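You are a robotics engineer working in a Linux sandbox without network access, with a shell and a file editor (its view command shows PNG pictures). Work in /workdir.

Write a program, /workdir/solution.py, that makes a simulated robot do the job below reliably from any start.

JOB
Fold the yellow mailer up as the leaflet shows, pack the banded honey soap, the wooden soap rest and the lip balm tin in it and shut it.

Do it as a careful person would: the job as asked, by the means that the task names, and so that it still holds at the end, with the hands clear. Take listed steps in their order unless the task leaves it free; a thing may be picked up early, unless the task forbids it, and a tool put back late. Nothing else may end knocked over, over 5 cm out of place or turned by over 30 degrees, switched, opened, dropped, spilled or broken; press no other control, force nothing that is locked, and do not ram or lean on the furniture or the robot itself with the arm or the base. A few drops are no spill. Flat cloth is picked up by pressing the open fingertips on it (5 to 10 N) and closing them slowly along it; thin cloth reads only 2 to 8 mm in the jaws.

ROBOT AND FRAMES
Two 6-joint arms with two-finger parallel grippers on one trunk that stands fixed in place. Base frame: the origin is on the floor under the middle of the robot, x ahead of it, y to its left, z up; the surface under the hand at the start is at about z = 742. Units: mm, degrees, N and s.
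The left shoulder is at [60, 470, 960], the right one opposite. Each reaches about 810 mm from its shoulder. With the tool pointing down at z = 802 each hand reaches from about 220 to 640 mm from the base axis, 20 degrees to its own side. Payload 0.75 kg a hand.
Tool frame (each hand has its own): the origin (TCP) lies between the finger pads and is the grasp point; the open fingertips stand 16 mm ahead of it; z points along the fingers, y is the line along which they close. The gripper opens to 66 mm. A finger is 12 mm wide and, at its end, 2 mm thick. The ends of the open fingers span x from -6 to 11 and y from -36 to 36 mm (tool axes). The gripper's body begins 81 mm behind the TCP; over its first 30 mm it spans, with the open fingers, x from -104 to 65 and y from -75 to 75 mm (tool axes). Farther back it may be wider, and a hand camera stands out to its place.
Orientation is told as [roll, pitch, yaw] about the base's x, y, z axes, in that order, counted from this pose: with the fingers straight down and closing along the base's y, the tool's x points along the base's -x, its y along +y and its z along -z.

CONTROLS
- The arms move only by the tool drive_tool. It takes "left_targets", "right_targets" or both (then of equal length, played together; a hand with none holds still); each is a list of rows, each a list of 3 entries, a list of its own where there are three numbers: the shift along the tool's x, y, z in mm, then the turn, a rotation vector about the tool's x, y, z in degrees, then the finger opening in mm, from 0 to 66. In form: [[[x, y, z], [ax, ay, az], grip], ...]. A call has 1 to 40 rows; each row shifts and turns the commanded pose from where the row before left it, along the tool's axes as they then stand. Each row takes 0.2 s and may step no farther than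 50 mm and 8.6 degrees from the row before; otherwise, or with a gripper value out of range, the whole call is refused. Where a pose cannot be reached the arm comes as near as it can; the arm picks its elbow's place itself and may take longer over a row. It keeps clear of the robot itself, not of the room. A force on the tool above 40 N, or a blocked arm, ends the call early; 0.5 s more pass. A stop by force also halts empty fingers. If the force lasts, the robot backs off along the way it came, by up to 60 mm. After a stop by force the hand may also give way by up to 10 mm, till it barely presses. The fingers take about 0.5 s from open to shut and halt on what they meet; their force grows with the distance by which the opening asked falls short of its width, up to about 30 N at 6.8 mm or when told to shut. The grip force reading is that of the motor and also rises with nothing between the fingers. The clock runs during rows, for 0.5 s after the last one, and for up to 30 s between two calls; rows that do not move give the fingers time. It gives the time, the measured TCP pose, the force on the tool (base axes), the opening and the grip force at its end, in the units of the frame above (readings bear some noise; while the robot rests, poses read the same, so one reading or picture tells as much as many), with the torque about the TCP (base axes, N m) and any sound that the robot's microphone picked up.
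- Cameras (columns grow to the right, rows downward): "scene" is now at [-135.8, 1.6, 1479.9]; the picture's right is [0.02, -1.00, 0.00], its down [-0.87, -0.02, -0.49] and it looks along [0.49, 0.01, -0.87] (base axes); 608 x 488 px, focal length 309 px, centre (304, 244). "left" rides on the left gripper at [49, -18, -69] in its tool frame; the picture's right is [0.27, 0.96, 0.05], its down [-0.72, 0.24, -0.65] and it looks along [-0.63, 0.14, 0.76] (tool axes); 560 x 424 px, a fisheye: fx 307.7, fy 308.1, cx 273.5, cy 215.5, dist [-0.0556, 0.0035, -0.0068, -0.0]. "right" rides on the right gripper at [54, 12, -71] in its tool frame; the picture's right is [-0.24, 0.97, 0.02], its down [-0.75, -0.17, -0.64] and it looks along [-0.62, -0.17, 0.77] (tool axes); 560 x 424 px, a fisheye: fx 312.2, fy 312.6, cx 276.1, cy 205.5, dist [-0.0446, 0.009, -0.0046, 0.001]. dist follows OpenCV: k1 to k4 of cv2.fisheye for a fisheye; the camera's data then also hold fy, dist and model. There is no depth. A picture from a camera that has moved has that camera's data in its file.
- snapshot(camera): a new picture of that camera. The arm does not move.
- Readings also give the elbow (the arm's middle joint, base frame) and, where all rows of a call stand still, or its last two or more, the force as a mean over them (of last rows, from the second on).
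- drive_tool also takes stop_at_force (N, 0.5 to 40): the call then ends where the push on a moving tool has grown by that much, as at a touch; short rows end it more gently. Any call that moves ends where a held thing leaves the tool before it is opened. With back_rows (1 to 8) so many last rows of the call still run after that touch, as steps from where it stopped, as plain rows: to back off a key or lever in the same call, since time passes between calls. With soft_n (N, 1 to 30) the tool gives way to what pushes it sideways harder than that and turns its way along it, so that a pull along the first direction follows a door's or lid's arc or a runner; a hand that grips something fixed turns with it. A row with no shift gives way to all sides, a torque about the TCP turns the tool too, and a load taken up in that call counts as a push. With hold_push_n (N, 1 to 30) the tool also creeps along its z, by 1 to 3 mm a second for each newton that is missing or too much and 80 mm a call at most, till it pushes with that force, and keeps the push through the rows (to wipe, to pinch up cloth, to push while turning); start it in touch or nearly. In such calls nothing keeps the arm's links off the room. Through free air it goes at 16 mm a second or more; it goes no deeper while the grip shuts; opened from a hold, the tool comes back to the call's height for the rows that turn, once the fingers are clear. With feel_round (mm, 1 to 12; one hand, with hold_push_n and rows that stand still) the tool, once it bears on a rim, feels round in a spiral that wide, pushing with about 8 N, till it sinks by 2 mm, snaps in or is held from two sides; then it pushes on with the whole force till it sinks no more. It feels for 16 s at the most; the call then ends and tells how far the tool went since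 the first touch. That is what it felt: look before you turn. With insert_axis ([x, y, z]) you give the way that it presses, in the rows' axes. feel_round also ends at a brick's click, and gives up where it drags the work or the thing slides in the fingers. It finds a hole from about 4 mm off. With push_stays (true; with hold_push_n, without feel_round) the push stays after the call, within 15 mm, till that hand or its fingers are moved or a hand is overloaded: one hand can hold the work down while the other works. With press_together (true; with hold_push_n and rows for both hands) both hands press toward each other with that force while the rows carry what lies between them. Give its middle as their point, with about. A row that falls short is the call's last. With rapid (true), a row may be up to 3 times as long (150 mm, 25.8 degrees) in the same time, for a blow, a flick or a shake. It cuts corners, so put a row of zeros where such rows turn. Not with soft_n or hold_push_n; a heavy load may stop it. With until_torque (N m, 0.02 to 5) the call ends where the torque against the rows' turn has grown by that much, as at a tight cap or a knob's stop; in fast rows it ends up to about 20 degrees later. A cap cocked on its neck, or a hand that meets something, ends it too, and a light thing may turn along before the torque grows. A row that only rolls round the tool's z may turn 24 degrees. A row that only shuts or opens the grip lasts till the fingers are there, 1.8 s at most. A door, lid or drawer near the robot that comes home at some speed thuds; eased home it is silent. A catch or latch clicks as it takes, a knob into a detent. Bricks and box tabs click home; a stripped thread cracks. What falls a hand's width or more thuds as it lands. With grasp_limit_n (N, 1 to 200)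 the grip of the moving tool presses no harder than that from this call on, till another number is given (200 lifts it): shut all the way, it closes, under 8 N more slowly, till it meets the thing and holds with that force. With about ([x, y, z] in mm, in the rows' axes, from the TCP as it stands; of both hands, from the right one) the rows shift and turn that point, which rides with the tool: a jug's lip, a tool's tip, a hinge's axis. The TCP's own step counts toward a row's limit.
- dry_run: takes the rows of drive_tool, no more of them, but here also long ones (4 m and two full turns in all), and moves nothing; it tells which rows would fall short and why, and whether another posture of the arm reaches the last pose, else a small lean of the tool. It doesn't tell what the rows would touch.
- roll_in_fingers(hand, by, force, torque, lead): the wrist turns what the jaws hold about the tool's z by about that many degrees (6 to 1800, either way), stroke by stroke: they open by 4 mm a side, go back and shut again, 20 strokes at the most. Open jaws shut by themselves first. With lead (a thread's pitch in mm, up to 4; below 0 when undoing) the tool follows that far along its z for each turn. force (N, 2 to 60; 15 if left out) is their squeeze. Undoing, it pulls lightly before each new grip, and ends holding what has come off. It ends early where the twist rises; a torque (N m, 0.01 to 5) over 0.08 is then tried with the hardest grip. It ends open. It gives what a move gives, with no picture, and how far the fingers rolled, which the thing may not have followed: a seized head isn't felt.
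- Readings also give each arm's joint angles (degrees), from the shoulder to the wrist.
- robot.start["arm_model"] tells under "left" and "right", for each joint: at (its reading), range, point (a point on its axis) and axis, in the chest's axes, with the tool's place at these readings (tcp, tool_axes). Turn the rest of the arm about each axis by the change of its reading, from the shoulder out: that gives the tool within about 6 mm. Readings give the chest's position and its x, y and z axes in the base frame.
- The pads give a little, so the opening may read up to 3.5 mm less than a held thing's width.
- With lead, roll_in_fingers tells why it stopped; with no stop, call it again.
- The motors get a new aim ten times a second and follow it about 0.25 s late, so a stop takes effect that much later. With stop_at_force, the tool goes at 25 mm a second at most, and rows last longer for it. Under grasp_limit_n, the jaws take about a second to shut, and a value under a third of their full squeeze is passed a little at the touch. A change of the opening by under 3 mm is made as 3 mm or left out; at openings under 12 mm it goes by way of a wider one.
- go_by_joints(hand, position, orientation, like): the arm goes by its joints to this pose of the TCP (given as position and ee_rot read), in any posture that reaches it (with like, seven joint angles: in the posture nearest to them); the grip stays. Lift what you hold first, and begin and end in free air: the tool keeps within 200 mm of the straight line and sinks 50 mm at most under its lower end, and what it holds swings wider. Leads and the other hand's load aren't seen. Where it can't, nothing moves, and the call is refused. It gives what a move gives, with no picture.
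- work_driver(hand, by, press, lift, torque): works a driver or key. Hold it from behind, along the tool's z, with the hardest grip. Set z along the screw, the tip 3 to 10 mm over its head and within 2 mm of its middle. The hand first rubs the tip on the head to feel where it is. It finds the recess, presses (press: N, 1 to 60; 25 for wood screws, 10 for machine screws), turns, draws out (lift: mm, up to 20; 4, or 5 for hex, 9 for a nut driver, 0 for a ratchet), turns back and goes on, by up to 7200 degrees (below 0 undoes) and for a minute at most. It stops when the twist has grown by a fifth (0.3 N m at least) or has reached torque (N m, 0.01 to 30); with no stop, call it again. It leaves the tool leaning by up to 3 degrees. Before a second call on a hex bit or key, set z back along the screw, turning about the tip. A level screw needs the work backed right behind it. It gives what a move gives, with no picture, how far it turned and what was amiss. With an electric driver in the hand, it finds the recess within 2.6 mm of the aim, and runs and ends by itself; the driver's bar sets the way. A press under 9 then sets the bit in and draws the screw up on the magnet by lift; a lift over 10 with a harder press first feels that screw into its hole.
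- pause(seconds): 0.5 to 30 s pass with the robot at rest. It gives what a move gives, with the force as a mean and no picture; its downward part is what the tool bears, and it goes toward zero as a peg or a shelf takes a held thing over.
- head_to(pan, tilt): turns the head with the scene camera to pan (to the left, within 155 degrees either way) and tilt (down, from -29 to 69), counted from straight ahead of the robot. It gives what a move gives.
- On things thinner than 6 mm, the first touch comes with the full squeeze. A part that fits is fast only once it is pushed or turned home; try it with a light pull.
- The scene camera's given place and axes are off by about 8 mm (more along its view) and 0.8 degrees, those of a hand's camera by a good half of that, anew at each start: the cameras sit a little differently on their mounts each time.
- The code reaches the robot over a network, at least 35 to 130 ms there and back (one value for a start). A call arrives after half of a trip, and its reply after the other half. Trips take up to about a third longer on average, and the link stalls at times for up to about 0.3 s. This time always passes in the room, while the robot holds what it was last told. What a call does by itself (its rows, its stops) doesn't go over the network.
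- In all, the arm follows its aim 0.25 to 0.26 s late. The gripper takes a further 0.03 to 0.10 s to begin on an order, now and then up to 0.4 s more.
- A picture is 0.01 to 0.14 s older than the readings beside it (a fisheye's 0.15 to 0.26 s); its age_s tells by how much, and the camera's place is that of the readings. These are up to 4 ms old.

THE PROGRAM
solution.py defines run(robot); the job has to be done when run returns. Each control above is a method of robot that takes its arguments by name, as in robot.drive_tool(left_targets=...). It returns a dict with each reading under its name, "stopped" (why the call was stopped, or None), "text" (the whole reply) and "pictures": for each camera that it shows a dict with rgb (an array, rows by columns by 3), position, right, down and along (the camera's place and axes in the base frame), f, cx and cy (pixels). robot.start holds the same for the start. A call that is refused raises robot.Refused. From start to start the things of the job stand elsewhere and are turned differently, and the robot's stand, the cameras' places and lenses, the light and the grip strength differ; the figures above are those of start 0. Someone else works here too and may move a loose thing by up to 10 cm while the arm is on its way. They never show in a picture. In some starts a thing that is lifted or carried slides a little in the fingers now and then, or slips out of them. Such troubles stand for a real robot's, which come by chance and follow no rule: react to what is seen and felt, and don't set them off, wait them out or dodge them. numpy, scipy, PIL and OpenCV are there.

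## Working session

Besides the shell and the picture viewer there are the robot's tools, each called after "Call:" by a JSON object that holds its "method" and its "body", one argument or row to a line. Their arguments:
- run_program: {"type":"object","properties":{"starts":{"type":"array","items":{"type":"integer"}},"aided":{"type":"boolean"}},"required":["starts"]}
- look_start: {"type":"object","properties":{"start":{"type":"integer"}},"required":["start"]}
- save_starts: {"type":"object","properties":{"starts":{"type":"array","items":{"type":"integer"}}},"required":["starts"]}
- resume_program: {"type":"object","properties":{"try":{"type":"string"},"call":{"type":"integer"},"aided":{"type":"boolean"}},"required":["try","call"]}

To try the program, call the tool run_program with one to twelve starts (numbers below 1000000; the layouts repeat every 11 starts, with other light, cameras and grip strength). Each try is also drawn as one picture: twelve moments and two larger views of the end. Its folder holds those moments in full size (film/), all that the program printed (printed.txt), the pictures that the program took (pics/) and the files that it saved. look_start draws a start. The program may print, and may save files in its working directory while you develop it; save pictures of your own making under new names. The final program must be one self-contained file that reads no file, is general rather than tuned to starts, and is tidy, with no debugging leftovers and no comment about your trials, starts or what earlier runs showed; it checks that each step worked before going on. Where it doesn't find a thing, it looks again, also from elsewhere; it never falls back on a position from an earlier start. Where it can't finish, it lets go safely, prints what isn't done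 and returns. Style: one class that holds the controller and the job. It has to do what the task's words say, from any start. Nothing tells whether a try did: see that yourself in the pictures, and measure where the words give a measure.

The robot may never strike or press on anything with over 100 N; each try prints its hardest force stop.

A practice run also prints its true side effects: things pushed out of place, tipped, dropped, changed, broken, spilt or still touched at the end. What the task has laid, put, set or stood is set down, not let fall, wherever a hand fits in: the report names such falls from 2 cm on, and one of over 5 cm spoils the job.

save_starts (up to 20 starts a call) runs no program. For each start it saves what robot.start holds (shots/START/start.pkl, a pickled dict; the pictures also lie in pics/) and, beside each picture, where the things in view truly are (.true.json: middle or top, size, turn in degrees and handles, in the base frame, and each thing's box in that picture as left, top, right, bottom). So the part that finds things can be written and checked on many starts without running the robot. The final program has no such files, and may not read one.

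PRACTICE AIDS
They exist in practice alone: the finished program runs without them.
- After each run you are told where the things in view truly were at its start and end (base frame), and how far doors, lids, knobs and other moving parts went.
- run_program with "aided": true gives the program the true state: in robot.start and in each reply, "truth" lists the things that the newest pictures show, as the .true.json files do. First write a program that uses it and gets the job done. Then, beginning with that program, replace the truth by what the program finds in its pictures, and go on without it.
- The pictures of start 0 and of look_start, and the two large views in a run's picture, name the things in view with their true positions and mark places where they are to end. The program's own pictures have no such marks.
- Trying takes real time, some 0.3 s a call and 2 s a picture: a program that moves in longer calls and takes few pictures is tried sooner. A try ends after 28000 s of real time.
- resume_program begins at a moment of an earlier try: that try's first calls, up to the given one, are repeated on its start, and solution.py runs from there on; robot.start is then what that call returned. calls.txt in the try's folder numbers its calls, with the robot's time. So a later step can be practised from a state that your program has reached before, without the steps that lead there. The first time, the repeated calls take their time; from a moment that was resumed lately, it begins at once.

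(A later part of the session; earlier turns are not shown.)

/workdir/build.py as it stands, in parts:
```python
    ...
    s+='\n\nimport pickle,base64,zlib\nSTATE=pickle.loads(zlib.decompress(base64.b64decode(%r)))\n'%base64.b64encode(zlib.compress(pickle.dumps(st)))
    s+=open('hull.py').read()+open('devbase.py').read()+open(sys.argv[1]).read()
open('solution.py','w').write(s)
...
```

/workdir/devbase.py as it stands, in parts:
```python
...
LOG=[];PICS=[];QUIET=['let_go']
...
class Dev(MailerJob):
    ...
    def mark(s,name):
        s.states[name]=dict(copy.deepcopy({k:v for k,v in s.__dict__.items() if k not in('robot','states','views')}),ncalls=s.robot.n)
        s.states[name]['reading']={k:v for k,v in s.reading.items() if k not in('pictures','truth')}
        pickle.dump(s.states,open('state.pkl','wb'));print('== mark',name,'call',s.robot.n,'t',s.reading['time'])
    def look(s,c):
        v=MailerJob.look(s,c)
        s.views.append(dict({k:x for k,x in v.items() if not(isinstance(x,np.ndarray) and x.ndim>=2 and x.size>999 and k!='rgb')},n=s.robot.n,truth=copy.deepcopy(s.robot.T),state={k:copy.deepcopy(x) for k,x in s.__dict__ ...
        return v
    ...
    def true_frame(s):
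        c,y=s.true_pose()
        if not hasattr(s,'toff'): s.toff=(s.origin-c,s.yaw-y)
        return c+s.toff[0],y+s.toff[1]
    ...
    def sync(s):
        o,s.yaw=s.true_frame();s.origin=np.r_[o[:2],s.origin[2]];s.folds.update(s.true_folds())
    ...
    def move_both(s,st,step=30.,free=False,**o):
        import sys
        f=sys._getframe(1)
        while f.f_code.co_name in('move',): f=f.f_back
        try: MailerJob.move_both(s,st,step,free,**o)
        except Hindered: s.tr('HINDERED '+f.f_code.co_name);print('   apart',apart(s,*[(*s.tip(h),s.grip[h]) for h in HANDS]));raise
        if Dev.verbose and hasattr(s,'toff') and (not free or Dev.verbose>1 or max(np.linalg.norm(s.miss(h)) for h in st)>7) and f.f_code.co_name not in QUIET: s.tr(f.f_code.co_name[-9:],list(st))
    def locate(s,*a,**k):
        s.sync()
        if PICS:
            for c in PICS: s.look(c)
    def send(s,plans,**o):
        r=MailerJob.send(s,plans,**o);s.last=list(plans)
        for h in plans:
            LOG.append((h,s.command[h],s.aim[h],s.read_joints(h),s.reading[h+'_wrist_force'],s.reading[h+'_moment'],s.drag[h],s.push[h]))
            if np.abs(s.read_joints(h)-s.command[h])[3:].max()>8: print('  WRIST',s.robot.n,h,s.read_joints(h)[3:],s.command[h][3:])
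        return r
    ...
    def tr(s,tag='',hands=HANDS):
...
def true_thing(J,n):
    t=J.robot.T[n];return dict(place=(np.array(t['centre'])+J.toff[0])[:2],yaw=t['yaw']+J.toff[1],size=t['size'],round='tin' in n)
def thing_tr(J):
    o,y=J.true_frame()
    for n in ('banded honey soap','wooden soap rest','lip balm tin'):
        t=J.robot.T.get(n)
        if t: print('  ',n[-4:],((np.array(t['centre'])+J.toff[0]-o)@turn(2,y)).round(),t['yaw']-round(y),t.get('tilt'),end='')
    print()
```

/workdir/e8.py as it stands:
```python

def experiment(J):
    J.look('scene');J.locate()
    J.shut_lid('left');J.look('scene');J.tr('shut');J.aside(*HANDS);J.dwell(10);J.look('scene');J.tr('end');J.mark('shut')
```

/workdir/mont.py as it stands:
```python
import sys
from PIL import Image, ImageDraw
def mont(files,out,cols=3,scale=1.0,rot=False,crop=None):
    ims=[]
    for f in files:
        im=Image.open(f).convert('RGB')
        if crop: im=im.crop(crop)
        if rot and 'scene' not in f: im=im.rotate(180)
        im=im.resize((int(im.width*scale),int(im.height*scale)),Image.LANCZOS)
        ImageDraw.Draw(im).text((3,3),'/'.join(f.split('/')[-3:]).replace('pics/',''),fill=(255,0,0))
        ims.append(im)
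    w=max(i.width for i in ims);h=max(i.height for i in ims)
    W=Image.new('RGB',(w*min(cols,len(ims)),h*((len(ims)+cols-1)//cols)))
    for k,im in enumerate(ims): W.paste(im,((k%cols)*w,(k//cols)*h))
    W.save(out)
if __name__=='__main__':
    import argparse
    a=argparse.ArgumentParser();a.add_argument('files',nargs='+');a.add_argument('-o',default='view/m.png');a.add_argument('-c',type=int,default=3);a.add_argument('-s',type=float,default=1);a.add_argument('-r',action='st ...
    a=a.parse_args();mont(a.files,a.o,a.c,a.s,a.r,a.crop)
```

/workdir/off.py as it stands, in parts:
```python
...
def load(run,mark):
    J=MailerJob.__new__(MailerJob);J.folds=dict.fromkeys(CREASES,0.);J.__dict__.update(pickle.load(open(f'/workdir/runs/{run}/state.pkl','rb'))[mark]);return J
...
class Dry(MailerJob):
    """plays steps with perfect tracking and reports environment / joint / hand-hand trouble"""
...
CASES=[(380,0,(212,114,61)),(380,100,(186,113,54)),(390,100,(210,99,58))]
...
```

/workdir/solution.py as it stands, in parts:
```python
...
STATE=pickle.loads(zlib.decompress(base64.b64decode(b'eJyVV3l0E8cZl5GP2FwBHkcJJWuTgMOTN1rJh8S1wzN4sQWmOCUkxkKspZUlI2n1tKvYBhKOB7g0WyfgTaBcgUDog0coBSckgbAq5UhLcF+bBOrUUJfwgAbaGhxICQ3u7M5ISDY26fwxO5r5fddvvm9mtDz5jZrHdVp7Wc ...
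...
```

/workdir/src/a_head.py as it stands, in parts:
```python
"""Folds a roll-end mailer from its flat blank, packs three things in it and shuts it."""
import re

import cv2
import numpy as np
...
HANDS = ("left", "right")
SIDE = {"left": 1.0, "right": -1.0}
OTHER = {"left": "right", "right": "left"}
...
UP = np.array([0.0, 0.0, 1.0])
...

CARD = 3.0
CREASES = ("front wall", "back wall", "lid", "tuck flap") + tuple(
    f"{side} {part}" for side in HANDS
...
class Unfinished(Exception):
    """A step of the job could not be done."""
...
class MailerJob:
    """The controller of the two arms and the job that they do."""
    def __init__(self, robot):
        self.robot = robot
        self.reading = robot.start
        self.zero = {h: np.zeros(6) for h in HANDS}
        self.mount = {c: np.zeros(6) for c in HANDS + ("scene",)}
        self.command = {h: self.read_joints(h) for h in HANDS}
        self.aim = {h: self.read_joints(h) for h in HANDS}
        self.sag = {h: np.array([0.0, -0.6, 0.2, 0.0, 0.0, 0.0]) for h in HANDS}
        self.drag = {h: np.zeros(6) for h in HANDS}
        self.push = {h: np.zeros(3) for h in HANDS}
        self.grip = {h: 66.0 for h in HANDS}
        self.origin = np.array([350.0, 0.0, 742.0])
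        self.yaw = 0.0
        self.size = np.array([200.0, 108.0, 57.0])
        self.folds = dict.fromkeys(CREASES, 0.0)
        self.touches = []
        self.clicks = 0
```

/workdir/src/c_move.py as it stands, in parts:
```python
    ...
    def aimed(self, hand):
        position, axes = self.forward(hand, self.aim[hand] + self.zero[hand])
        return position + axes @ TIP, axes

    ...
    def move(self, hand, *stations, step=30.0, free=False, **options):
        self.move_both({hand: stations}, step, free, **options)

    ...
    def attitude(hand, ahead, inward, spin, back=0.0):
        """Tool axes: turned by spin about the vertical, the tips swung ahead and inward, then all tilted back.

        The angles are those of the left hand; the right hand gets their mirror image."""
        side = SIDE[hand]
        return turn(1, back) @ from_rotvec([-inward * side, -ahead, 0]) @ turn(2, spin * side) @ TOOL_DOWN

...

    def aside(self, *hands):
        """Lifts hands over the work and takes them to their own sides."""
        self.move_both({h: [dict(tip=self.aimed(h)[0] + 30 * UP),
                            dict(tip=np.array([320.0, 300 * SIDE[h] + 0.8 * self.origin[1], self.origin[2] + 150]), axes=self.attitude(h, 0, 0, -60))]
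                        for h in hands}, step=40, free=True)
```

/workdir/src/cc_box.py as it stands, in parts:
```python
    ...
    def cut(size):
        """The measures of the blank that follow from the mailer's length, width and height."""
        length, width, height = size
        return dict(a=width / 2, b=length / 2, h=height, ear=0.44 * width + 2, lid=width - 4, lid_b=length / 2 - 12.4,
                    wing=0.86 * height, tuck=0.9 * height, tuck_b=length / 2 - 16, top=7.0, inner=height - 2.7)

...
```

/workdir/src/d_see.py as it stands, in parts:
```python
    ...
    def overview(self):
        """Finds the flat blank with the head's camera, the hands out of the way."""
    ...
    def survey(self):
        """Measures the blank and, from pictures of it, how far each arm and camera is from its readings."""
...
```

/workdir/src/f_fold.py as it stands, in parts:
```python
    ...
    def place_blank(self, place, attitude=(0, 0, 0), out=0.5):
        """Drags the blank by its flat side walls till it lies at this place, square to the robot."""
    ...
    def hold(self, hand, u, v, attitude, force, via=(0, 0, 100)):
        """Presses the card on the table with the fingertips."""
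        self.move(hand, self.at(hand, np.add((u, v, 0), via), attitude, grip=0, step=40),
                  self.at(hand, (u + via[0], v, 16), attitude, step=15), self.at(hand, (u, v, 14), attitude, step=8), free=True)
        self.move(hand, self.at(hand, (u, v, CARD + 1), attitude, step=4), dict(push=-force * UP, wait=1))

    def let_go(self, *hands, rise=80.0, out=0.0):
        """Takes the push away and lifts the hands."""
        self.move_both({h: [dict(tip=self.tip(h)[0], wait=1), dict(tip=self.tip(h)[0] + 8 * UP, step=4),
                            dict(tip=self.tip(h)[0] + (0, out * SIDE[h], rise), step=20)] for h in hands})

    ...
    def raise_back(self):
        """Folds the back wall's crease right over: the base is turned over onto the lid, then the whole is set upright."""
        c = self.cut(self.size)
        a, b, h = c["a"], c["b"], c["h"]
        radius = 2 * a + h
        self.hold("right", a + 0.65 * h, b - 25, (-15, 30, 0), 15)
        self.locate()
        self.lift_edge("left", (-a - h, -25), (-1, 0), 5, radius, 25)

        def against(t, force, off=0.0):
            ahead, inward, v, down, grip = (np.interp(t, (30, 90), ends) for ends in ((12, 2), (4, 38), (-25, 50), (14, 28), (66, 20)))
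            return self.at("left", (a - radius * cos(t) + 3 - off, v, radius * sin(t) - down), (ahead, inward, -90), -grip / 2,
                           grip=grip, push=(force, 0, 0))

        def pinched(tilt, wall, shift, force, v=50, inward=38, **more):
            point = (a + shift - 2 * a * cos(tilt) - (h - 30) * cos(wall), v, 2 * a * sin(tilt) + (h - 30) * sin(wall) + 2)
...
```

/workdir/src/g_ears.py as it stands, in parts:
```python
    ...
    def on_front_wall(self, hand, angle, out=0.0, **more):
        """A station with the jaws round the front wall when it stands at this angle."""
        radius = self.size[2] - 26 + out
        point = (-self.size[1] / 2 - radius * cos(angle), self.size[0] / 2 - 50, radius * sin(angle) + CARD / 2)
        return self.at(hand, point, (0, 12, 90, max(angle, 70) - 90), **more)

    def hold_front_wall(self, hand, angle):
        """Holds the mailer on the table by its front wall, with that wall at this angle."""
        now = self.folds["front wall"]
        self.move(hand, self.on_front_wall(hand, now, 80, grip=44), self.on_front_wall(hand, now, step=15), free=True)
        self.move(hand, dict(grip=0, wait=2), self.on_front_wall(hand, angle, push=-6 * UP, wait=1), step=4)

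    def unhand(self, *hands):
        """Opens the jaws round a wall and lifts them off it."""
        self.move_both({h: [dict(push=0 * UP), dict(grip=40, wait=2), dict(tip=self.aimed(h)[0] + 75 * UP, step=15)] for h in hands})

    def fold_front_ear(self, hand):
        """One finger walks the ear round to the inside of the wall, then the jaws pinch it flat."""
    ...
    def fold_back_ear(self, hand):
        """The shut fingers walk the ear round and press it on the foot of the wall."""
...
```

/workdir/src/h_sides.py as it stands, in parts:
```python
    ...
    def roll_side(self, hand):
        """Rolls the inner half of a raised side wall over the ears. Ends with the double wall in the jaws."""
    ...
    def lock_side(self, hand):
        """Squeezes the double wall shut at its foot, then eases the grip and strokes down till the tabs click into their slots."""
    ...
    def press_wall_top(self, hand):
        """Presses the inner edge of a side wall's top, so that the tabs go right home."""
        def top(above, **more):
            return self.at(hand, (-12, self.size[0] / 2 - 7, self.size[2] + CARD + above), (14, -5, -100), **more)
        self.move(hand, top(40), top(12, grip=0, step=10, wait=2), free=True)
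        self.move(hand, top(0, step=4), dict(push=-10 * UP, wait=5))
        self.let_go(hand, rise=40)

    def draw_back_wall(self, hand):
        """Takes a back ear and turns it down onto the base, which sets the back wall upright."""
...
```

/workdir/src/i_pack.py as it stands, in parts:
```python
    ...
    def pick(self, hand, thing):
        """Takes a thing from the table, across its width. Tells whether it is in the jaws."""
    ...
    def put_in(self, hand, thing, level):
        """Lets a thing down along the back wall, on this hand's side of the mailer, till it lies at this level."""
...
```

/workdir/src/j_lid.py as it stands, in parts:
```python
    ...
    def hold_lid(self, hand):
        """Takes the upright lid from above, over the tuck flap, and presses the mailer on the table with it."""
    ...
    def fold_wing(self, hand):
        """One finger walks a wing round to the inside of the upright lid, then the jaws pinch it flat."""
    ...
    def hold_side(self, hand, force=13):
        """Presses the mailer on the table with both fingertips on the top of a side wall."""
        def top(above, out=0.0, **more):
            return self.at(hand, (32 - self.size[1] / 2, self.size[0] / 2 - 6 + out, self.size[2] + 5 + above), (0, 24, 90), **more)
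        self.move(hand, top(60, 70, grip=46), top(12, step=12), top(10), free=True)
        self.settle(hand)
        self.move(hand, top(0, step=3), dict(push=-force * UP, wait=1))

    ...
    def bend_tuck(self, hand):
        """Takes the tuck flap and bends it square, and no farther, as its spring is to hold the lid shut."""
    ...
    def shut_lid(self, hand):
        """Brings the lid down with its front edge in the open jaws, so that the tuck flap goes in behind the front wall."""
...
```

View /workdir/runs/058_start0/film.png

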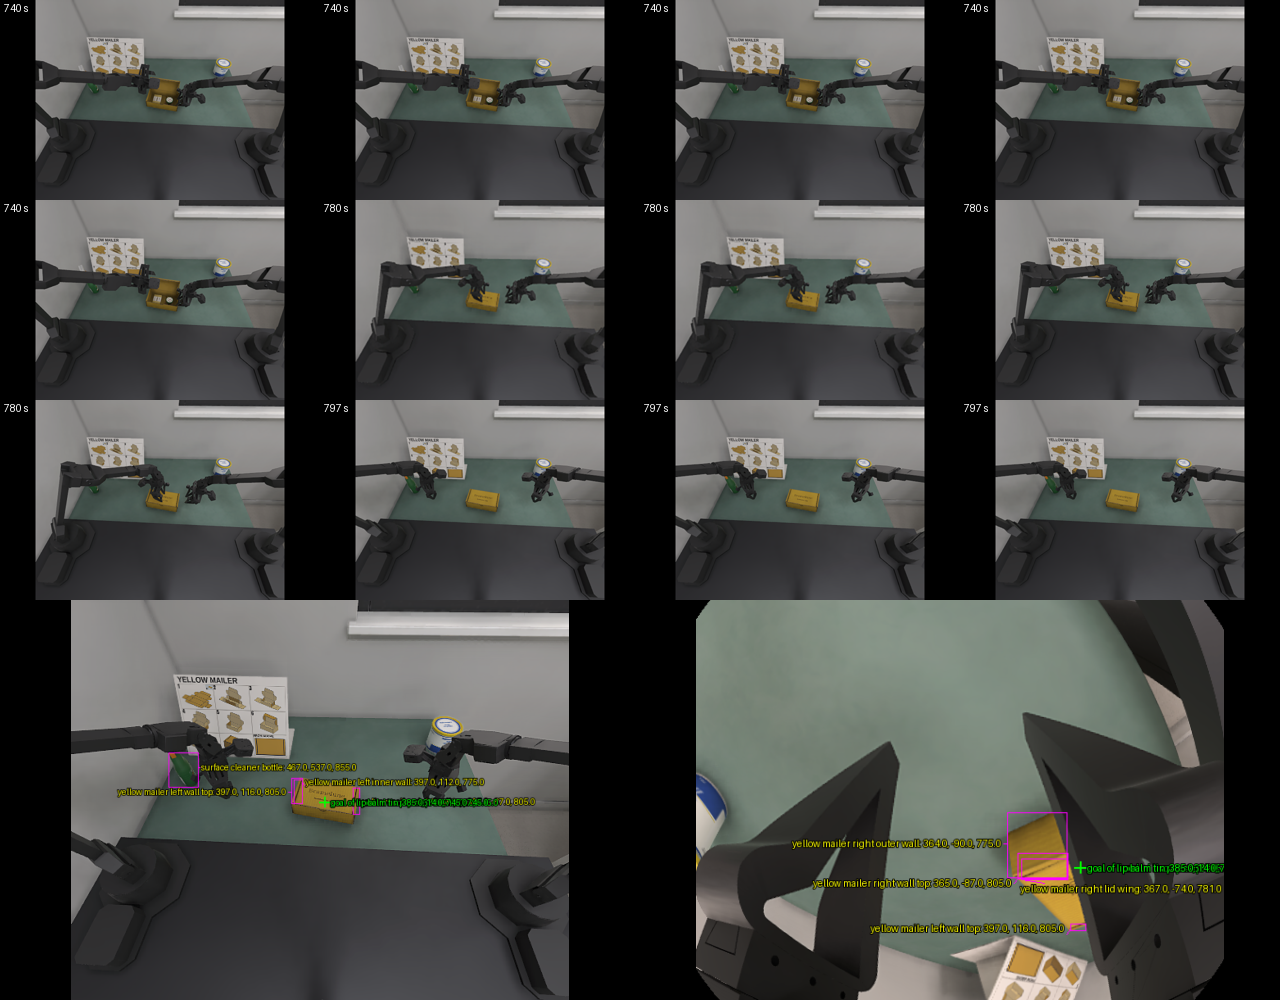

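```bash
cd /workdir && cat > t.py <<'E'
import json,glob,numpy as np
for s in range(20):
    T={}
    for f in glob.glob(f'shots/{s}/**/*.true.json',recursive=True):
        d=json.load(open(f))
        for t in (d if isinstance(d,list) else d['things']): T[t['name']]=t
    o=''
    for n,t in T.items():
        if 'yellow' in n: continue
        c=t['centre'];o+=f" {n.split()[-1]}({c[0]:.0f},{c[1]:.0f}"+(f" y{t['yaw']:.0f})" if n.split()[-1] in('soap','rest','leaflet') else ')' if 'lip' in n else ' '+'x'.join(str(round(x)) for x in t['size'])+')')
    print(s,o)
E
python3 t.py
```

```text
0  soap(450,317 y56) rest(491,-316 y89) tin(370,-297)
1  soap(352,433 y85) rest(537,-208 y-123) tin(364,-221)
2  soap(470,340 y-89) rest(403,-341 y-111) tin(329,-299)
3  soap(450,353 y-13) rest(540,-209 y-3) tin(330,-267)
4  soap(460,401 y129) rest(558,-280 y13) tin(410,-237)
5  soap(340,411 y-4) rest(499,-245 y-101) tin(368,-230)
6  soap(392,418 y119) rest(506,-208 y25) tin(343,-194) roll(406,653 112x112x230)
7  soap(414,356 y8) rest(434,-347 y163) tin(307,-301)
8  soap(392,392 y99) rest(529,-192 y-116) tin(343,-193)
9  soap(410,439 y116) rest(544,-169 y-102) tin(427,-184)
10  soap(434,523 y175) rest(546,-174 y-18) tin(383,-188)
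11  soap(450,317 y56) rest(491,-316 y89) tin(370,-297)
12  soap(352,433 y85) rest(537,-208 y-123) tin(364,-221)
13  soap(470,340 y-89) rest(403,-341 y-111) tin(329,-299) bottle(544,-536 99x52x225)
14  soap(450,354 y-13) rest(540,-209 y-3) tin(330,-267)
15  soap(460,401 y129) rest(558,-280 y13) tin(410,-237)
16  soap(340,411 y-4) rest(499,-246 y-101) tin(368,-230)
17  soap(392,418 y119) rest(506,-208 y25) tin(343,-194)
18  soap(414,356 y8) rest(434,-347 y163) tin(307,-301)
19  soap(392,392 y99) rest(529,-192 y-116) tin(343,-193) leaflet(679,371 y-70)
```

```bash
cd /workdir && python3 mont.py $(for s in 1 2 3 4 5 6 7 8 9 10 12 13; do ls shots/$s/pics/*scene.png; done) -c 3 -s 0.85 --crop 0 20 608 300
```

```text
(no output)
```

View /workdir/view/m.png

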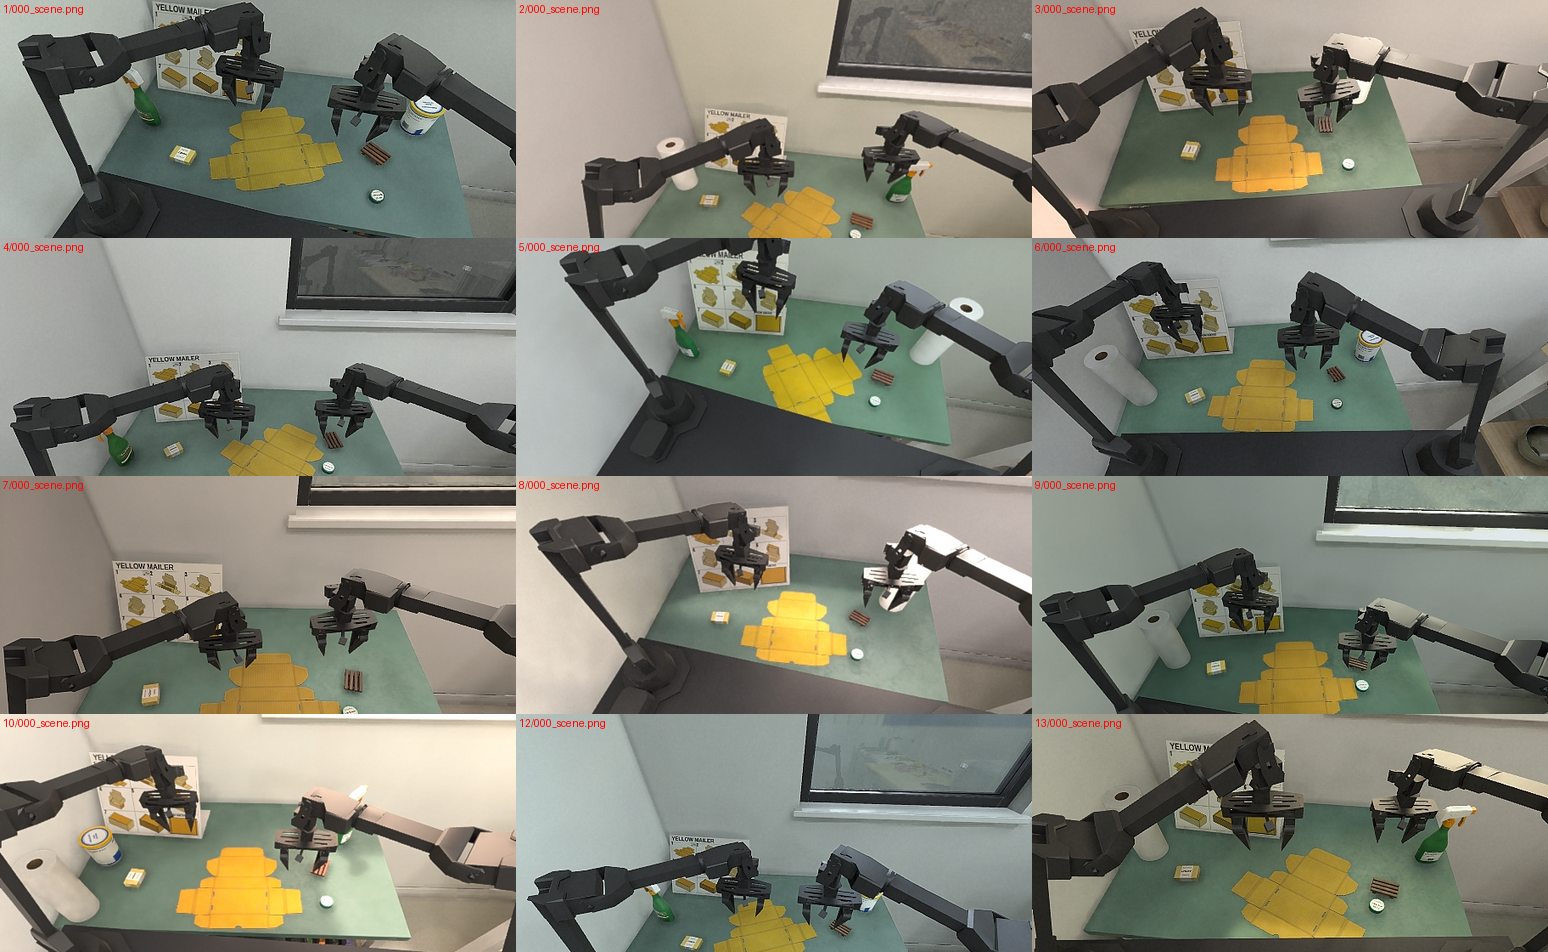

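```bash
cd /workdir && python3 - <<'E'
s=open('src/c_move.py').read()
i=s.index('    def aside')
s=s[:i]+'''    def aside(self, *hands):
        """Lifts hands over the work and takes them to their own sides, where their cameras see the mailer."""
        def stand(hand):
            return dict(tip=np.array([335.0, 265 * SIDE[hand] + 0.8 * self.origin[1], self.origin[2] + 165]), axes=self.attitude(hand, 5, 25, -75))
        self.move_both({h: [dict(tip=self.aimed(h)[0] + 30 * UP), stand(h), dict(grip=66, wait=2)] for h in hands}, step=40, free=True)
'''
open('src/c_move.py','w').write(s)
s=open('src/g_ears.py').read()
s=s.replace('''        self.move(hand, dict(grip=0, wait=2), self.on_front_wall(hand, angle, push=-6 * UP, wait=1), step=4)
''','''        self.move(hand, dict(grip=0, wait=2), self.on_front_wall(hand, angle), step=4)
        if np.linalg.norm(self.origin[:2] - self.home) > 12 or abs(self.yaw) > 4:
            self.origin, self.yaw = np.r_[self.home, self.origin[2]], 0.0
        self.move(hand, self.on_front_wall(hand, angle), dict(push=-6 * UP, wait=1), step=5)
''').replace('''Holds the mailer on the table by its front wall, with that wall at this angle.''','''Takes the mailer by its front wall, brings it to its place and holds it down, with that wall at this angle.''')
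open('src/g_ears.py','w').write(s)
s=open('src/a_head.py').read()
s=s.replace("        self.yaw = 0.0\n","        self.yaw = 0.0\n        self.home = np.array([380.0, 0.0])\n")
open('src/a_head.py','w').write(s)
open('src/k_job.py','w').write('''
    # ------------------------------------------------------------------ the job

    def step(self, what, act, done, tries=3):
        """Does a step, again if need be, till the pictures show it done."""
        for _ in range(tries):
            try:
                act()
            except Hindered:
                self.unhand(*HANDS)
            self.aside(*HANDS)
            self.locate(*HANDS)
            if done():
                return
        raise Unfinished(what + " did not work")

    def folded(self, least, *creases):
        return lambda: all(self.folds[crease] >= least for crease in creases)

    def lay_out(self):
        """Draws the blank to where both arms can work on it, clear of the things to be packed, and measures it."""
        self.overview()
        c = self.cut(self.size)
        tin = self.find("lip balm tin")
        self.home[1] = np.clip(tin["place"][1] + c["b"] + 2 * c["h"] + 68, 0, 110)
        self.place_blank(self.home)
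        self.survey()

    def back_ear(self, hand):
        self.hold(OTHER[hand], self.size[1] / 2 - 27, 42, (0, 12, 90), 14, via=(-25, 0, 100))
        self.locate(hand)
        self.fold_back_ear(hand)
        self.let_go(OTHER[hand])

    def front_ear(self, hand):
        self.hold_front_wall(OTHER[hand], 75)
        self.locate(hand)
        self.fold_front_ear(hand)
        self.unhand(OTHER[hand])

    def lock_sides(self):
        self.draw_back_wall("right")
        self.locate("left")
        self.roll_side("left")
        self.lock_side("left")
        self.unhand("right")
        self.aside("right")
        self.locate("right")
        self.roll_side("right")
        self.lock_side("right")
        self.unhand(*HANDS)
        self.aside(*HANDS)
        for hand in HANDS:
            self.locate(*HANDS)
            self.press_wall_top(hand)
            self.aside(hand)

    def centre(self):
        self.home[1] = 10
        self.hold_front_wall("left", 90)
        self.unhand("left")

    def wing(self, hand):
        self.hold_lid(OTHER[hand])
        self.locate(hand)
        self.fold_wing(hand)
        self.unhand(OTHER[hand])

    def close(self):
        self.hold_side("right")
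        self.locate("left")
        if self.folds["tuck flap"] < 35:
            self.bend_tuck("left")
            self.aside("left")
            self.locate("left")
        self.shut_lid("left")

    def do(self, skip=0):
        steps = [("folding the back wall", self.raise_back, self.folded(40, "back wall")),
                 ("folding the front wall", self.raise_front, self.folded(70, "front wall"))]
        for hand in HANDS[::-1]:
            steps += [(f"folding the {hand} back ear", partial(self.back_ear, hand), self.folded(80, hand + " back ear")),
                      (f"folding the {hand} front ear", partial(self.front_ear, hand), self.folded(80, hand + " front ear"))]
        steps += [(f"raising the {hand} side", partial(self.raise_side, hand), self.folded(30, hand + " outer wall")) for hand in HANDS[::-1]]
        steps += [("locking the sides", self.lock_sides, self.folded(75, "left wall top", "right wall top")),
                  ("centring the mailer", self.centre, lambda: abs(self.origin[1]) < 50)]
        steps += [("packing the " + name, partial(self.pack, name), partial(self.packed, name)) for name in THINGS]
        steps += [(f"folding the {hand} wing", partial(self.wing, hand), self.folded(92, hand + " lid wing")) for hand in HANDS]
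        steps += [("shutting the lid", self.close, self.folded(85, "lid"))]
        for step in steps[skip:]:
            self.step(*step)
''')
s=open('src/a_head.py').read()
s=s.replace("import re\n","import re\nfrom functools import partial\n").replace("CARD = 3.0\n",'THINGS = ("banded honey soap", "wooden soap rest", "lip balm tin")\nCARD = 3.0\n')
open('src/a_head.py','w').write(s)
s=open('src/f_fold.py').read()
s=s.replace("        self.locate()\n",'        self.locate("left")\n')
open('src/f_fold.py','w').write(s)
s=open('src/h_sides.py').read()
s=s.replace("        self.locate()\n",'        self.locate(hand)\n')
open('src/h_sides.py','w').write(s)
s=open('devbase.py').read()
i=s.index('    def locate');j=s.index('    def send')
s=s[:i]+'''    def locate(s,*hands):
        for c in ('scene',)+hands: s.look(c)
        for v in s.views[-1-len(hands):]: v['truth']=copy.deepcopy(s.robot.T);v['toff']=s.toff;v['group']=s.robot.n;v['step']=s.nstep
        s.sync()
    nstep=0
    def step(s,what,act,done,tries=TRIES):
        print('>>',s.nstep,what)
        MailerJob.step(s,what,act,done,tries);s.tr('end',[]);s.nstep+=1;s.mark(str(s.nstep))
        if s.nstep>=STOP[0]: raise Unfinished('STOP')
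    def find(s,n):
        if not hasattr(s,'toff'): return dict(place=s.robot.T[n]['centre'])
        return true_thing(s,n)
    def pack(s,n):
        h='left' if n==THINGS[0] else 'right';t=s.find(n);print(s.pick(h,t));s.put_in(h,t,20 if 'tin' in n else 3)
    def packed(s,n): thing_tr(s);return True
'''+s[j:]
s=s.replace("LOG=[];","TRIES=1;STOP=[99];LOG=[];")
open('devbase.py','w').write(s)
open('e9.py','w').write('''
def experiment(J):
    if not STATE: J.lay_out();J.true_frame();print(J.origin,J.yaw,J.size,J.toff,J.home);J.aside(*HANDS);J.mark('0')
    J.locate(*HANDS)
    J.do(J.nstep)
''')
E
cat > t.py <<'E'
from off import *
for c in CASES:
    D=Dry(*c,show=True);D.aside(*HANDS)
E
python3 t.py; python3 build.py e9.py
```

```text
## 380 0 (212, 114, 61)
aside 4 9 {} (array([-45., 265., 165.]), array([-24.,  -5., 129., -30.,  44.,  70.]), '') (array([ -45., -265.,  165.]), array([ 24.,  -5., 129.,  30.,  44., -70.]), '')
## 380 100 (186, 113, 54)
aside 4 9 {} (array([-45., 245., 165.]), array([ -8.,  -9., 133., -31.,  51.,  86.]), '') (array([ -45., -285.,  165.]), array([ 37.,   2., 120.,  26.,  41., -55.]), '')
## 390 100 (210, 99, 58)
aside 4 9 {} (array([-55., 245., 165.]), array([ -8.,  -9., 133., -31.,  51.,  86.]), '') (array([ -55., -285.,  165.]), array([ 37.,   2., 120.,  26.,  41., -55.]), '')
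```

Call:
{"method": "run_program", "body": {
  "starts": [1,2,3,9],
  "aided": true
}}

```text
start 1: the program ran to its end; ended at 502 s after 191 calls; force stops 1, the hardest at 42 N; side effects: none; picture: runs/059_start1/film.png
truly, at the start (base frame, mm): yellow mailer middle [423.0, 119.0, 744.0], turned -65.0 degrees; banded honey soap middle [352.0, 433.0, 753.0], turned 85.0 degrees; yellow mailer inside top [426.0, 121.0, 745.0], turned -65.0 degrees; wooden soap rest middle [537.0, -208.0, 751.0], turned -123.0 degrees; lip balm tin middle [364.0, -221.0, 751.0], turned -66.0 degrees; yellow mailer left outer wall middle [366.0, 241.0, 744.0], turned to -0.0 degrees (shut 90.0, open 0.0); yellow mailer right front ear middle [405.0, -26.0, 744.0], turned to -0.0 degrees (shut 90.0, open 0.0); yellow mailer left front ear middle [301.0, 199.0, 744.0], turned to -0.0 degrees (shut 90.0, open 0.0); yellow mailer left wall top middle [353.0, 270.0, 744.0], turned to 0.0 degrees (shut 90.0, open 0.0); yellow mailer left back ear middle [441.0, 264.0, 744.0], turned to 0.0 degrees (shut 90.0, open 0.0); yellow mailer front wall middle [352.0, 86.0, 744.0], turned to -0.0 degrees (shut 90.0, open 0.0); yellow mailer left inner wall middle [339.0, 299.0, 744.0], turned to 0.0 degrees (shut 90.0, open 0.0); yellow mailer back wall middle [495.0, 153.0, 744.0], turned to -0.0 degrees (shut 90.0, open 0.0); yellow mailer right outer wall middle [480.0, -3.0, 744.0], turned to -0.0 degrees (shut 90.0, open 0.0); yellow mailer right wall top middle [494.0, -32.0, 744.0], turned to 0.0 degrees (shut 90.0, open 0.0); yellow mailer right inner wall middle [507.0, -61.0, 744.0], turned to 0.0 degrees (shut 90.0, open 0.0)
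truly, at the end (base frame, mm): yellow mailer middle [395.0, 29.0, 744.0], turned -91.0 degrees; banded honey soap middle [352.0, 433.0, 753.0], turned 85.0 degrees; yellow mailer inside top [399.0, 29.0, 745.0], turned -91.0 degrees; wooden soap rest middle [537.0, -208.0, 751.0], turned -123.0 degrees; lip balm tin middle [324.0, -307.0, 751.0], turned -63.0 degrees; yellow mailer right inner wall middle [393.0, -142.0, 809.0], turned to 1.2 degrees (shut 90.0, open 0.0); yellow mailer left inner wall middle [397.0, 168.0, 823.0], turned to 8.5 degrees (shut 90.0, open 0.0); yellow mailer right wall top middle [393.0, -120.0, 786.0], turned to 1.7 degrees (shut 90.0, open 0.0); yellow mailer left wall top middle [397.0, 172.0, 791.0], turned to 39.4 degrees (shut 90.0, open 0.0); yellow mailer right lid wing middle [465.0, -87.0, 848.0], turned to 0.1 degrees (shut 90.0, open 0.0); yellow mailer right outer wall middle [393.0, -97.0, 764.0], turned to 43.5 degrees (shut 90.0, open 0.0); yellow mailer right front ear middle [367.0, -71.0, 770.0], turned to 93.8 degrees (shut 90.0, open 0.0); yellow mailer left lid wing middle [468.0, 143.0, 848.0], turned to 0.0 degrees (shut 90.0, open 0.0); yellow mailer left outer wall middle [397.0, 153.0, 766.0], turned to 49.6 degrees (shut 90.0, open 0.0); yellow mailer right back ear middle [428.0, -72.0, 775.0], turned to 91.3 degrees (shut 90.0, open 0.0); yellow mailer left front ear middle [370.0, 131.0, 770.0], turned to 92.1 degrees (shut 90.0, open 0.0)
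truly, parts that move: yellow mailer left outer wall turns from 90 (shut) to 0 (open) degrees: -0 at the start, -2 to 90.5 on the way, 49.6 at the end; yellow mailer right front ear turns from 90 (shut) to 0 (open) degrees: -0 at the start, -61.9 to 172 on the way, 93.8 at the end; yellow mailer left front ear turns from 90 (shut) to 0 (open) degrees: -0 at the start, -61.9 to 172 on the way, 92.1 at the end; yellow mailer left wall top turns from 90 (shut) to 0 (open) degrees: 0 at the start, -0.1 to 71.6 on the way, 39.4 at the end; yellow mailer left back ear turns from 90 (shut) to 0 (open) degrees: 0 at the start, -0.1 to 172 on the way, 90.7 at the end; yellow mailer front wall turns from 90 (shut) to 0 (open) degrees: -0 at the start, -12.3 to 155.8 on the way, 92.7 at the end; yellow mailer left inner wall turns from 90 (shut) to 0 (open) degrees: 0 at the start, -0.1 to 23.2 on the way, 8.5 at the end; yellow mailer back wall turns from 90 (shut) to 0 (open) degrees: -0 at the start, -0 to 136.7 on the way, 90.9 at the end

start 2: the program ran to its end; ended at 130 s after 58 calls; force stops 0; side effects: gift back is still touched; picture: runs/059_start2/film.png
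truly, at the start (base frame, mm): yellow mailer middle [325.0, -35.0, 741.0], turned -122.0 degrees; banded honey soap middle [470.0, 340.0, 750.0], turned -89.0 degrees; yellow mailer inside top [328.0, -37.0, 742.0], turned -122.0 degrees; wooden soap rest middle [403.0, -341.0, 748.0], turned -111.0 degrees; lip balm tin middle [329.0, -299.0, 748.0], turned -118.0 degrees; yellow mailer front wall middle [252.0, 11.0, 741.0], turned to 0.0 degrees (shut 90.0, open 0.0); yellow mailer left front ear middle [314.0, 109.0, 741.0], turned to -0.0 degrees (shut 90.0, open 0.0); yellow mailer right lid wing middle [414.0, -216.0, 741.0], turned to 0.0 degrees (shut 90.0, open 0.0); yellow mailer right back ear middle [335.0, -178.0, 741.0], turned to 0.0 degrees (shut 90.0, open 0.0); yellow mailer left outer wall middle [392.0, 73.0, 741.0], turned to -0.0 degrees (shut 90.0, open 0.0); yellow mailer left wall top middle [410.0, 103.0, 741.0], turned to 0.0 degrees (shut 90.0, open 0.0); yellow mailer left inner wall middle [428.0, 131.0, 741.0], turned to 0.0 degrees (shut 90.0, open 0.0); yellow mailer right inner wall middle [222.0, -200.0, 741.0], turned to 0.0 degrees (shut 90.0, open 0.0); yellow mailer right front ear middle [191.0, -89.0, 741.0], turned to -0.0 degrees (shut 90.0, open 0.0); yellow mailer right wall top middle [240.0, -172.0, 741.0], turned to 0.0 degrees (shut 90.0, open 0.0); yellow mailer back wall middle [398.0, -80.0, 741.0], turned to -0.0 degrees (shut 90.0, open 0.0)
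truly, at the end (base frame, mm): yellow mailer middle [368.0, -7.0, 743.0], turned -95.0 degrees; banded honey soap middle [470.0, 340.0, 750.0], turned -89.0 degrees; yellow mailer inside top [372.0, -7.0, 744.0], turned -95.0 degrees; wooden soap rest middle [403.0, -341.0, 748.0], turned -111.0 degrees; lip balm tin middle [329.0, -299.0, 748.0], turned -118.0 degrees; yellow mailer front wall middle [282.0, 1.0, 747.0], turned to 0.3 degrees (shut 90.0, open 0.0); yellow mailer right back ear middle [442.0, -131.0, 741.0], turned to 0.3 degrees (shut 90.0, open 0.0); yellow mailer right lid wing middle [530.0, -129.0, 741.0], turned to 0.1 degrees (shut 90.0, open 0.0); yellow mailer back wall middle [454.0, -15.0, 741.0], turned to 2.4 degrees (shut 90.0, open 0.0); yellow mailer right front ear middle [273.0, -116.0, 747.0], turned to 0.0 degrees (shut 90.0, open 0.0); yellow mailer lid middle [538.0, -22.0, 741.0], turned to 0.4 degrees (shut 90.0, open 0.0); yellow mailer right outer wall middle [357.0, -133.0, 743.0], turned to 0.4 degrees (shut 90.0, open 0.0); yellow mailer right wall top middle [354.0, -168.0, 744.0], turned to 0.1 degrees (shut 90.0, open 0.0); yellow mailer left front ear middle [293.0, 117.0, 747.0], turned to 0.0 degrees (shut 90.0, open 0.0); yellow mailer right inner wall middle [351.0, -201.0, 744.0], turned to -0.0 degrees (shut 90.0, open 0.0); yellow mailer tuck flap middle [619.0, -29.0, 742.0], turned to -0.0 degrees (shut 90.0, open 0.0)
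truly, parts that move: yellow mailer front wall turns from 90 (shut) to 0 (open) degrees: 0 at the start, 0 to 6 on the way, 0.3 at the end; yellow mailer left front ear turns from 90 (shut) to 0 (open) degrees: -0 at the start, -0 to -0 on the way, 0 at the end; yellow mailer right lid wing turns from 90 (shut) to 0 (open) degrees: 0 at the start, 0 to 0.1 on the way, 0.1 at the end; yellow mailer right back ear turns from 90 (shut) to 0 (open) degrees: 0 at the start, 0 to 0.3 on the way, 0.3 at the end; yellow mailer left outer wall turns from 90 (shut) to 0 (open) degrees: -0 at the start, -0 to -0 on the way, -0 at the end; yellow mailer left wall top turns from 90 (shut) to 0 (open) degrees: 0 at the start, 0 to 0.1 on the way, 0.1 at the end; yellow mailer left inner wall turns from 90 (shut) to 0 (open) degrees: 0 at the start, 0 to 0 on the way, -0 at the end; yellow mailer right inner wall turns from 90 (shut) to 0 (open) degrees: 0 at the start, 0 to 0 on the way, -0 at the end

start 3: the program ran to its end; ended at 909 s after 343 calls; force stops 0; side effects: none; picture: runs/059_start3/film.png
truly, at the start (base frame, mm): yellow mailer middle [354.0, 41.0, 741.0], turned -91.0 degrees; banded honey soap middle [450.0, 353.0, 751.0], turned -13.0 degrees; yellow mailer inside top [359.0, 41.0, 742.0], turned -91.0 degrees; wooden soap rest middle [540.0, -209.0, 747.0], turned -3.0 degrees; lip balm tin middle [330.0, -267.0, 748.0], turned -117.0 degrees; yellow mailer right inner wall middle [353.0, -140.0, 741.0], turned to 0.0 degrees (shut 90.0, open 0.0); yellow mailer right wall top middle [353.0, -110.0, 741.0], turned to 0.0 degrees (shut 90.0, open 0.0); yellow mailer right outer wall middle [353.0, -80.0, 741.0], turned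 to -0.0 degrees (shut 90.0, open 0.0); yellow mailer right front ear middle [271.0, -73.0, 741.0], turned to -0.0 degrees (shut 90.0, open 0.0); yellow mailer right back ear middle [435.0, -75.0, 741.0], turned to 0.0 degrees (shut 90.0, open 0.0); yellow mailer left outer wall middle [356.0, 161.0, 741.0], turned to -0.0 degrees (shut 90.0, open 0.0); yellow mailer left wall top middle [356.0, 191.0, 741.0], turned to 0.0 degrees (shut 90.0, open 0.0); yellow mailer left front ear middle [274.0, 156.0, 741.0], turned to -0.0 degrees (shut 90.0, open 0.0); yellow mailer left inner wall middle [356.0, 221.0, 741.0], turned to 0.0 degrees (shut 90.0, open 0.0); yellow mailer front wall middle [271.0, 42.0, 741.0], turned to 0.0 degrees (shut 90.0, open 0.0); yellow mailer left back ear middle [438.0, 154.0, 741.0], turned to 0.0 degrees (shut 90.0, open 0.0)
truly, at the end (base frame, mm): yellow mailer middle [333.0, 12.0, 741.0], turned -94.0 degrees; banded honey soap middle [328.0, 54.0, 754.0], turned 178.0 degrees; yellow mailer inside top [337.0, 12.0, 742.0], turned -94.0 degrees; wooden soap rest middle [337.0, -23.0, 750.0], turned -2.0 degrees; lip balm tin middle [341.0, -30.0, 768.0], turned -88.0 degrees; yellow mailer right lid wing middle [358.0, -68.0, 847.0], turned to 102.2 degrees (shut 90.0, open 0.0); yellow mailer left lid wing middle [370.0, 87.0, 847.0], turned to 102.3 degrees (shut 90.0, open 0.0); yellow mailer right wall top middle [326.0, -78.0, 794.0], turned to 92.7 degrees (shut 90.0, open 0.0); yellow mailer left wall top middle [340.0, 102.0, 795.0], turned to 88.4 degrees (shut 90.0, open 0.0); yellow mailer right outer wall middle [326.0, -81.0, 768.0], turned to 89.5 degrees (shut 90.0, open 0.0); yellow mailer right inner wall middle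 [326.0, -74.0, 768.0], turned to 86.5 degrees (shut 90.0, open 0.0); yellow mailer left outer wall middle [340.0, 105.0, 768.0], turned to 89.5 degrees (shut 90.0, open 0.0); yellow mailer left inner wall middle [339.0, 98.0, 768.0], turned to 90.8 degrees (shut 90.0, open 0.0); yellow mailer tuck flap middle [357.0, 10.0, 916.0], turned to 50.7 degrees (shut 90.0, open 0.0); yellow mailer lid middle [383.0, 8.0, 849.0], turned to 7.2 degrees (shut 90.0, open 0.0); yellow mailer back wall middle [389.0, 8.0, 768.0], turned to 89.6 degrees (shut 90.0, open 0.0)
truly, parts that move: yellow mailer right inner wall turns from 90 (shut) to 0 (open) degrees: 0 at the start, 0 to 109.2 on the way, 86.5 at the end; yellow mailer right wall top turns from 90 (shut) to 0 (open) degrees: 0 at the start, 0 to 99.1 on the way, 92.7 at the end; yellow mailer right outer wall turns from 90 (shut) to 0 (open) degrees: -0 at the start, -1.6 to 90.5 on the way, 89.5 at the end; yellow mailer right front ear turns from 90 (shut) to 0 (open) degrees: -0 at the start, -46.8 to 172 on the way, 89.5 at the end; yellow mailer right back ear turns from 90 (shut) to 0 (open) degrees: 0 at the start, 0 to 172 on the way, 89.5 at the end; yellow mailer left outer wall turns from 90 (shut) to 0 (open) degrees: -0 at the start, -2.1 to 90.6 on the way, 89.5 at the end; yellow mailer left wall top turns from 90 (shut) to 0 (open) degrees: 0 at the start, 0 to 98.6 on the way, 88.4 at the end; yellow mailer left front ear turns from 90 (shut) to 0 (open) degrees: -0 at the start, -46.8 to 172 on the way, 89.5 at the end

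start 9: the program ran to its end; ended at 344 s after 127 calls; force stops 0; side effects: gift left back ear is still touched; picture: runs/059_start9/film.png
truly, at the start (base frame, mm): yellow mailer middle [364.0, 71.0, 732.0], turned -77.0 degrees; banded honey soap middle [410.0, 439.0, 742.0], turned 116.0 degrees; yellow mailer inside top [368.0, 72.0, 734.0], turned -77.0 degrees; wooden soap rest middle [544.0, -169.0, 740.0], turned -102.0 degrees; lip balm tin middle [427.0, -184.0, 739.0], turned -75.0 degrees; yellow mailer right front ear middle [310.0, -72.0, 732.0], turned to -0.0 degrees (shut 90.0, open 0.0); yellow mailer right wall top middle [402.0, -96.0, 732.0], turned to 0.0 degrees (shut 90.0, open 0.0); yellow mailer right inner wall middle [410.0, -129.0, 732.0], turned to 0.0 degrees (shut 90.0, open 0.0); yellow mailer right outer wall middle [395.0, -63.0, 732.0], turned to 0.0 degrees (shut 90.0, open 0.0); yellow mailer right back ear middle [475.0, -34.0, 732.0], turned to 0.0 degrees (shut 90.0, open 0.0); yellow mailer front wall middle [280.0, 52.0, 732.0], turned to 0.0 degrees (shut 90.0, open 0.0); yellow mailer left outer wall middle [334.0, 205.0, 732.0], turned to -0.0 degrees (shut 90.0, open 0.0); yellow mailer left wall top middle [326.0, 238.0, 732.0], turned to 0.0 degrees (shut 90.0, open 0.0); yellow mailer left back ear middle [419.0, 214.0, 732.0], turned to 0.0 degrees (shut 90.0, open 0.0); yellow mailer left inner wall middle [319.0, 271.0, 732.0], turned to 0.0 degrees (shut 90.0, open 0.0); yellow mailer left front ear middle [253.0, 176.0, 732.0], turned to -0.0 degrees (shut 90.0, open 0.0)
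truly, at the end (base frame, mm): yellow mailer middle [395.0, 76.0, 732.0], turned -87.0 degrees; banded honey soap middle [410.0, 439.0, 742.0], turned 116.0 degrees; yellow mailer inside top [399.0, 76.0, 734.0], turned -87.0 degrees; wooden soap rest middle [544.0, -169.0, 740.0], turned -102.0 degrees; lip balm tin middle [427.0, -184.0, 739.0], turned -75.0 degrees; yellow mailer left back ear middle [439.0, 196.0, 768.0], turned to 55.4 degrees (shut 90.0, open 0.0); yellow mailer left outer wall middle [387.0, 213.0, 732.0], turned to 0.0 degrees (shut 90.0, open 0.0); yellow mailer left wall top middle [385.0, 247.0, 732.0], turned to 0.3 degrees (shut 90.0, open 0.0); yellow mailer back wall middle [464.0, 80.0, 760.0], turned to 62.4 degrees (shut 90.0, open 0.0); yellow mailer left inner wall middle [383.0, 281.0, 733.0], turned to -0.0 degrees (shut 90.0, open 0.0); yellow mailer lid middle [504.0, 82.0, 835.0], turned to -0.3 degrees (shut 90.0, open 0.0); yellow mailer right back ear middle [448.0, -23.0, 770.0], turned to 91.6 degrees (shut 90.0, open 0.0); yellow mailer left front ear middle [314.0, 195.0, 759.0], turned to -34.5 degrees (shut 90.0, open 0.0); yellow mailer left lid wing middle [497.0, 200.0, 835.0], turned to 0.0 degrees (shut 90.0, open 0.0); yellow mailer front wall middle [335.0, 73.0, 762.0], turned to 81.0 degrees (shut 90.0, open 0.0); yellow mailer right front ear middle [365.0, -28.0, 765.0], turned to 91.8 degrees (shut 90.0, open 0.0)
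truly, parts that move: yellow mailer right front ear turns from 90 (shut) to 0 (open) degrees: -0 at the start, -66.8 to 172 on the way, 91.8 at the end; yellow mailer right wall top turns from 90 (shut) to 0 (open) degrees: 0 at the start, 0 to 0.1 on the way, 0 at the end; yellow mailer right inner wall turns from 90 (shut) to 0 (open) degrees: 0 at the start, 0 to 0 on the way, -0 at the end; yellow mailer right outer wall turns from 90 (shut) to 0 (open) degrees: 0 at the start, -1.3 to 0.7 on the way, 0.6 at the end; yellow mailer right back ear turns from 90 (shut) to 0 (open) degrees: 0 at the start, 0 to 172 on the way, 91.6 at the end; yellow mailer front wall turns from 90 (shut) to 0 (open) degrees: 0 at the start, -11.8 to 157.4 on the way, 81 at the end; yellow mailer left outer wall turns from 90 (shut) to 0 (open) degrees: -0 at the start, -2.1 to 0.7 on the way, 0 at the end; yellow mailer left wall top turns from 90 (shut) to 0 (open) degrees: 0 at the start, 0 to 0.4 on the way, 0.3 at the end
```

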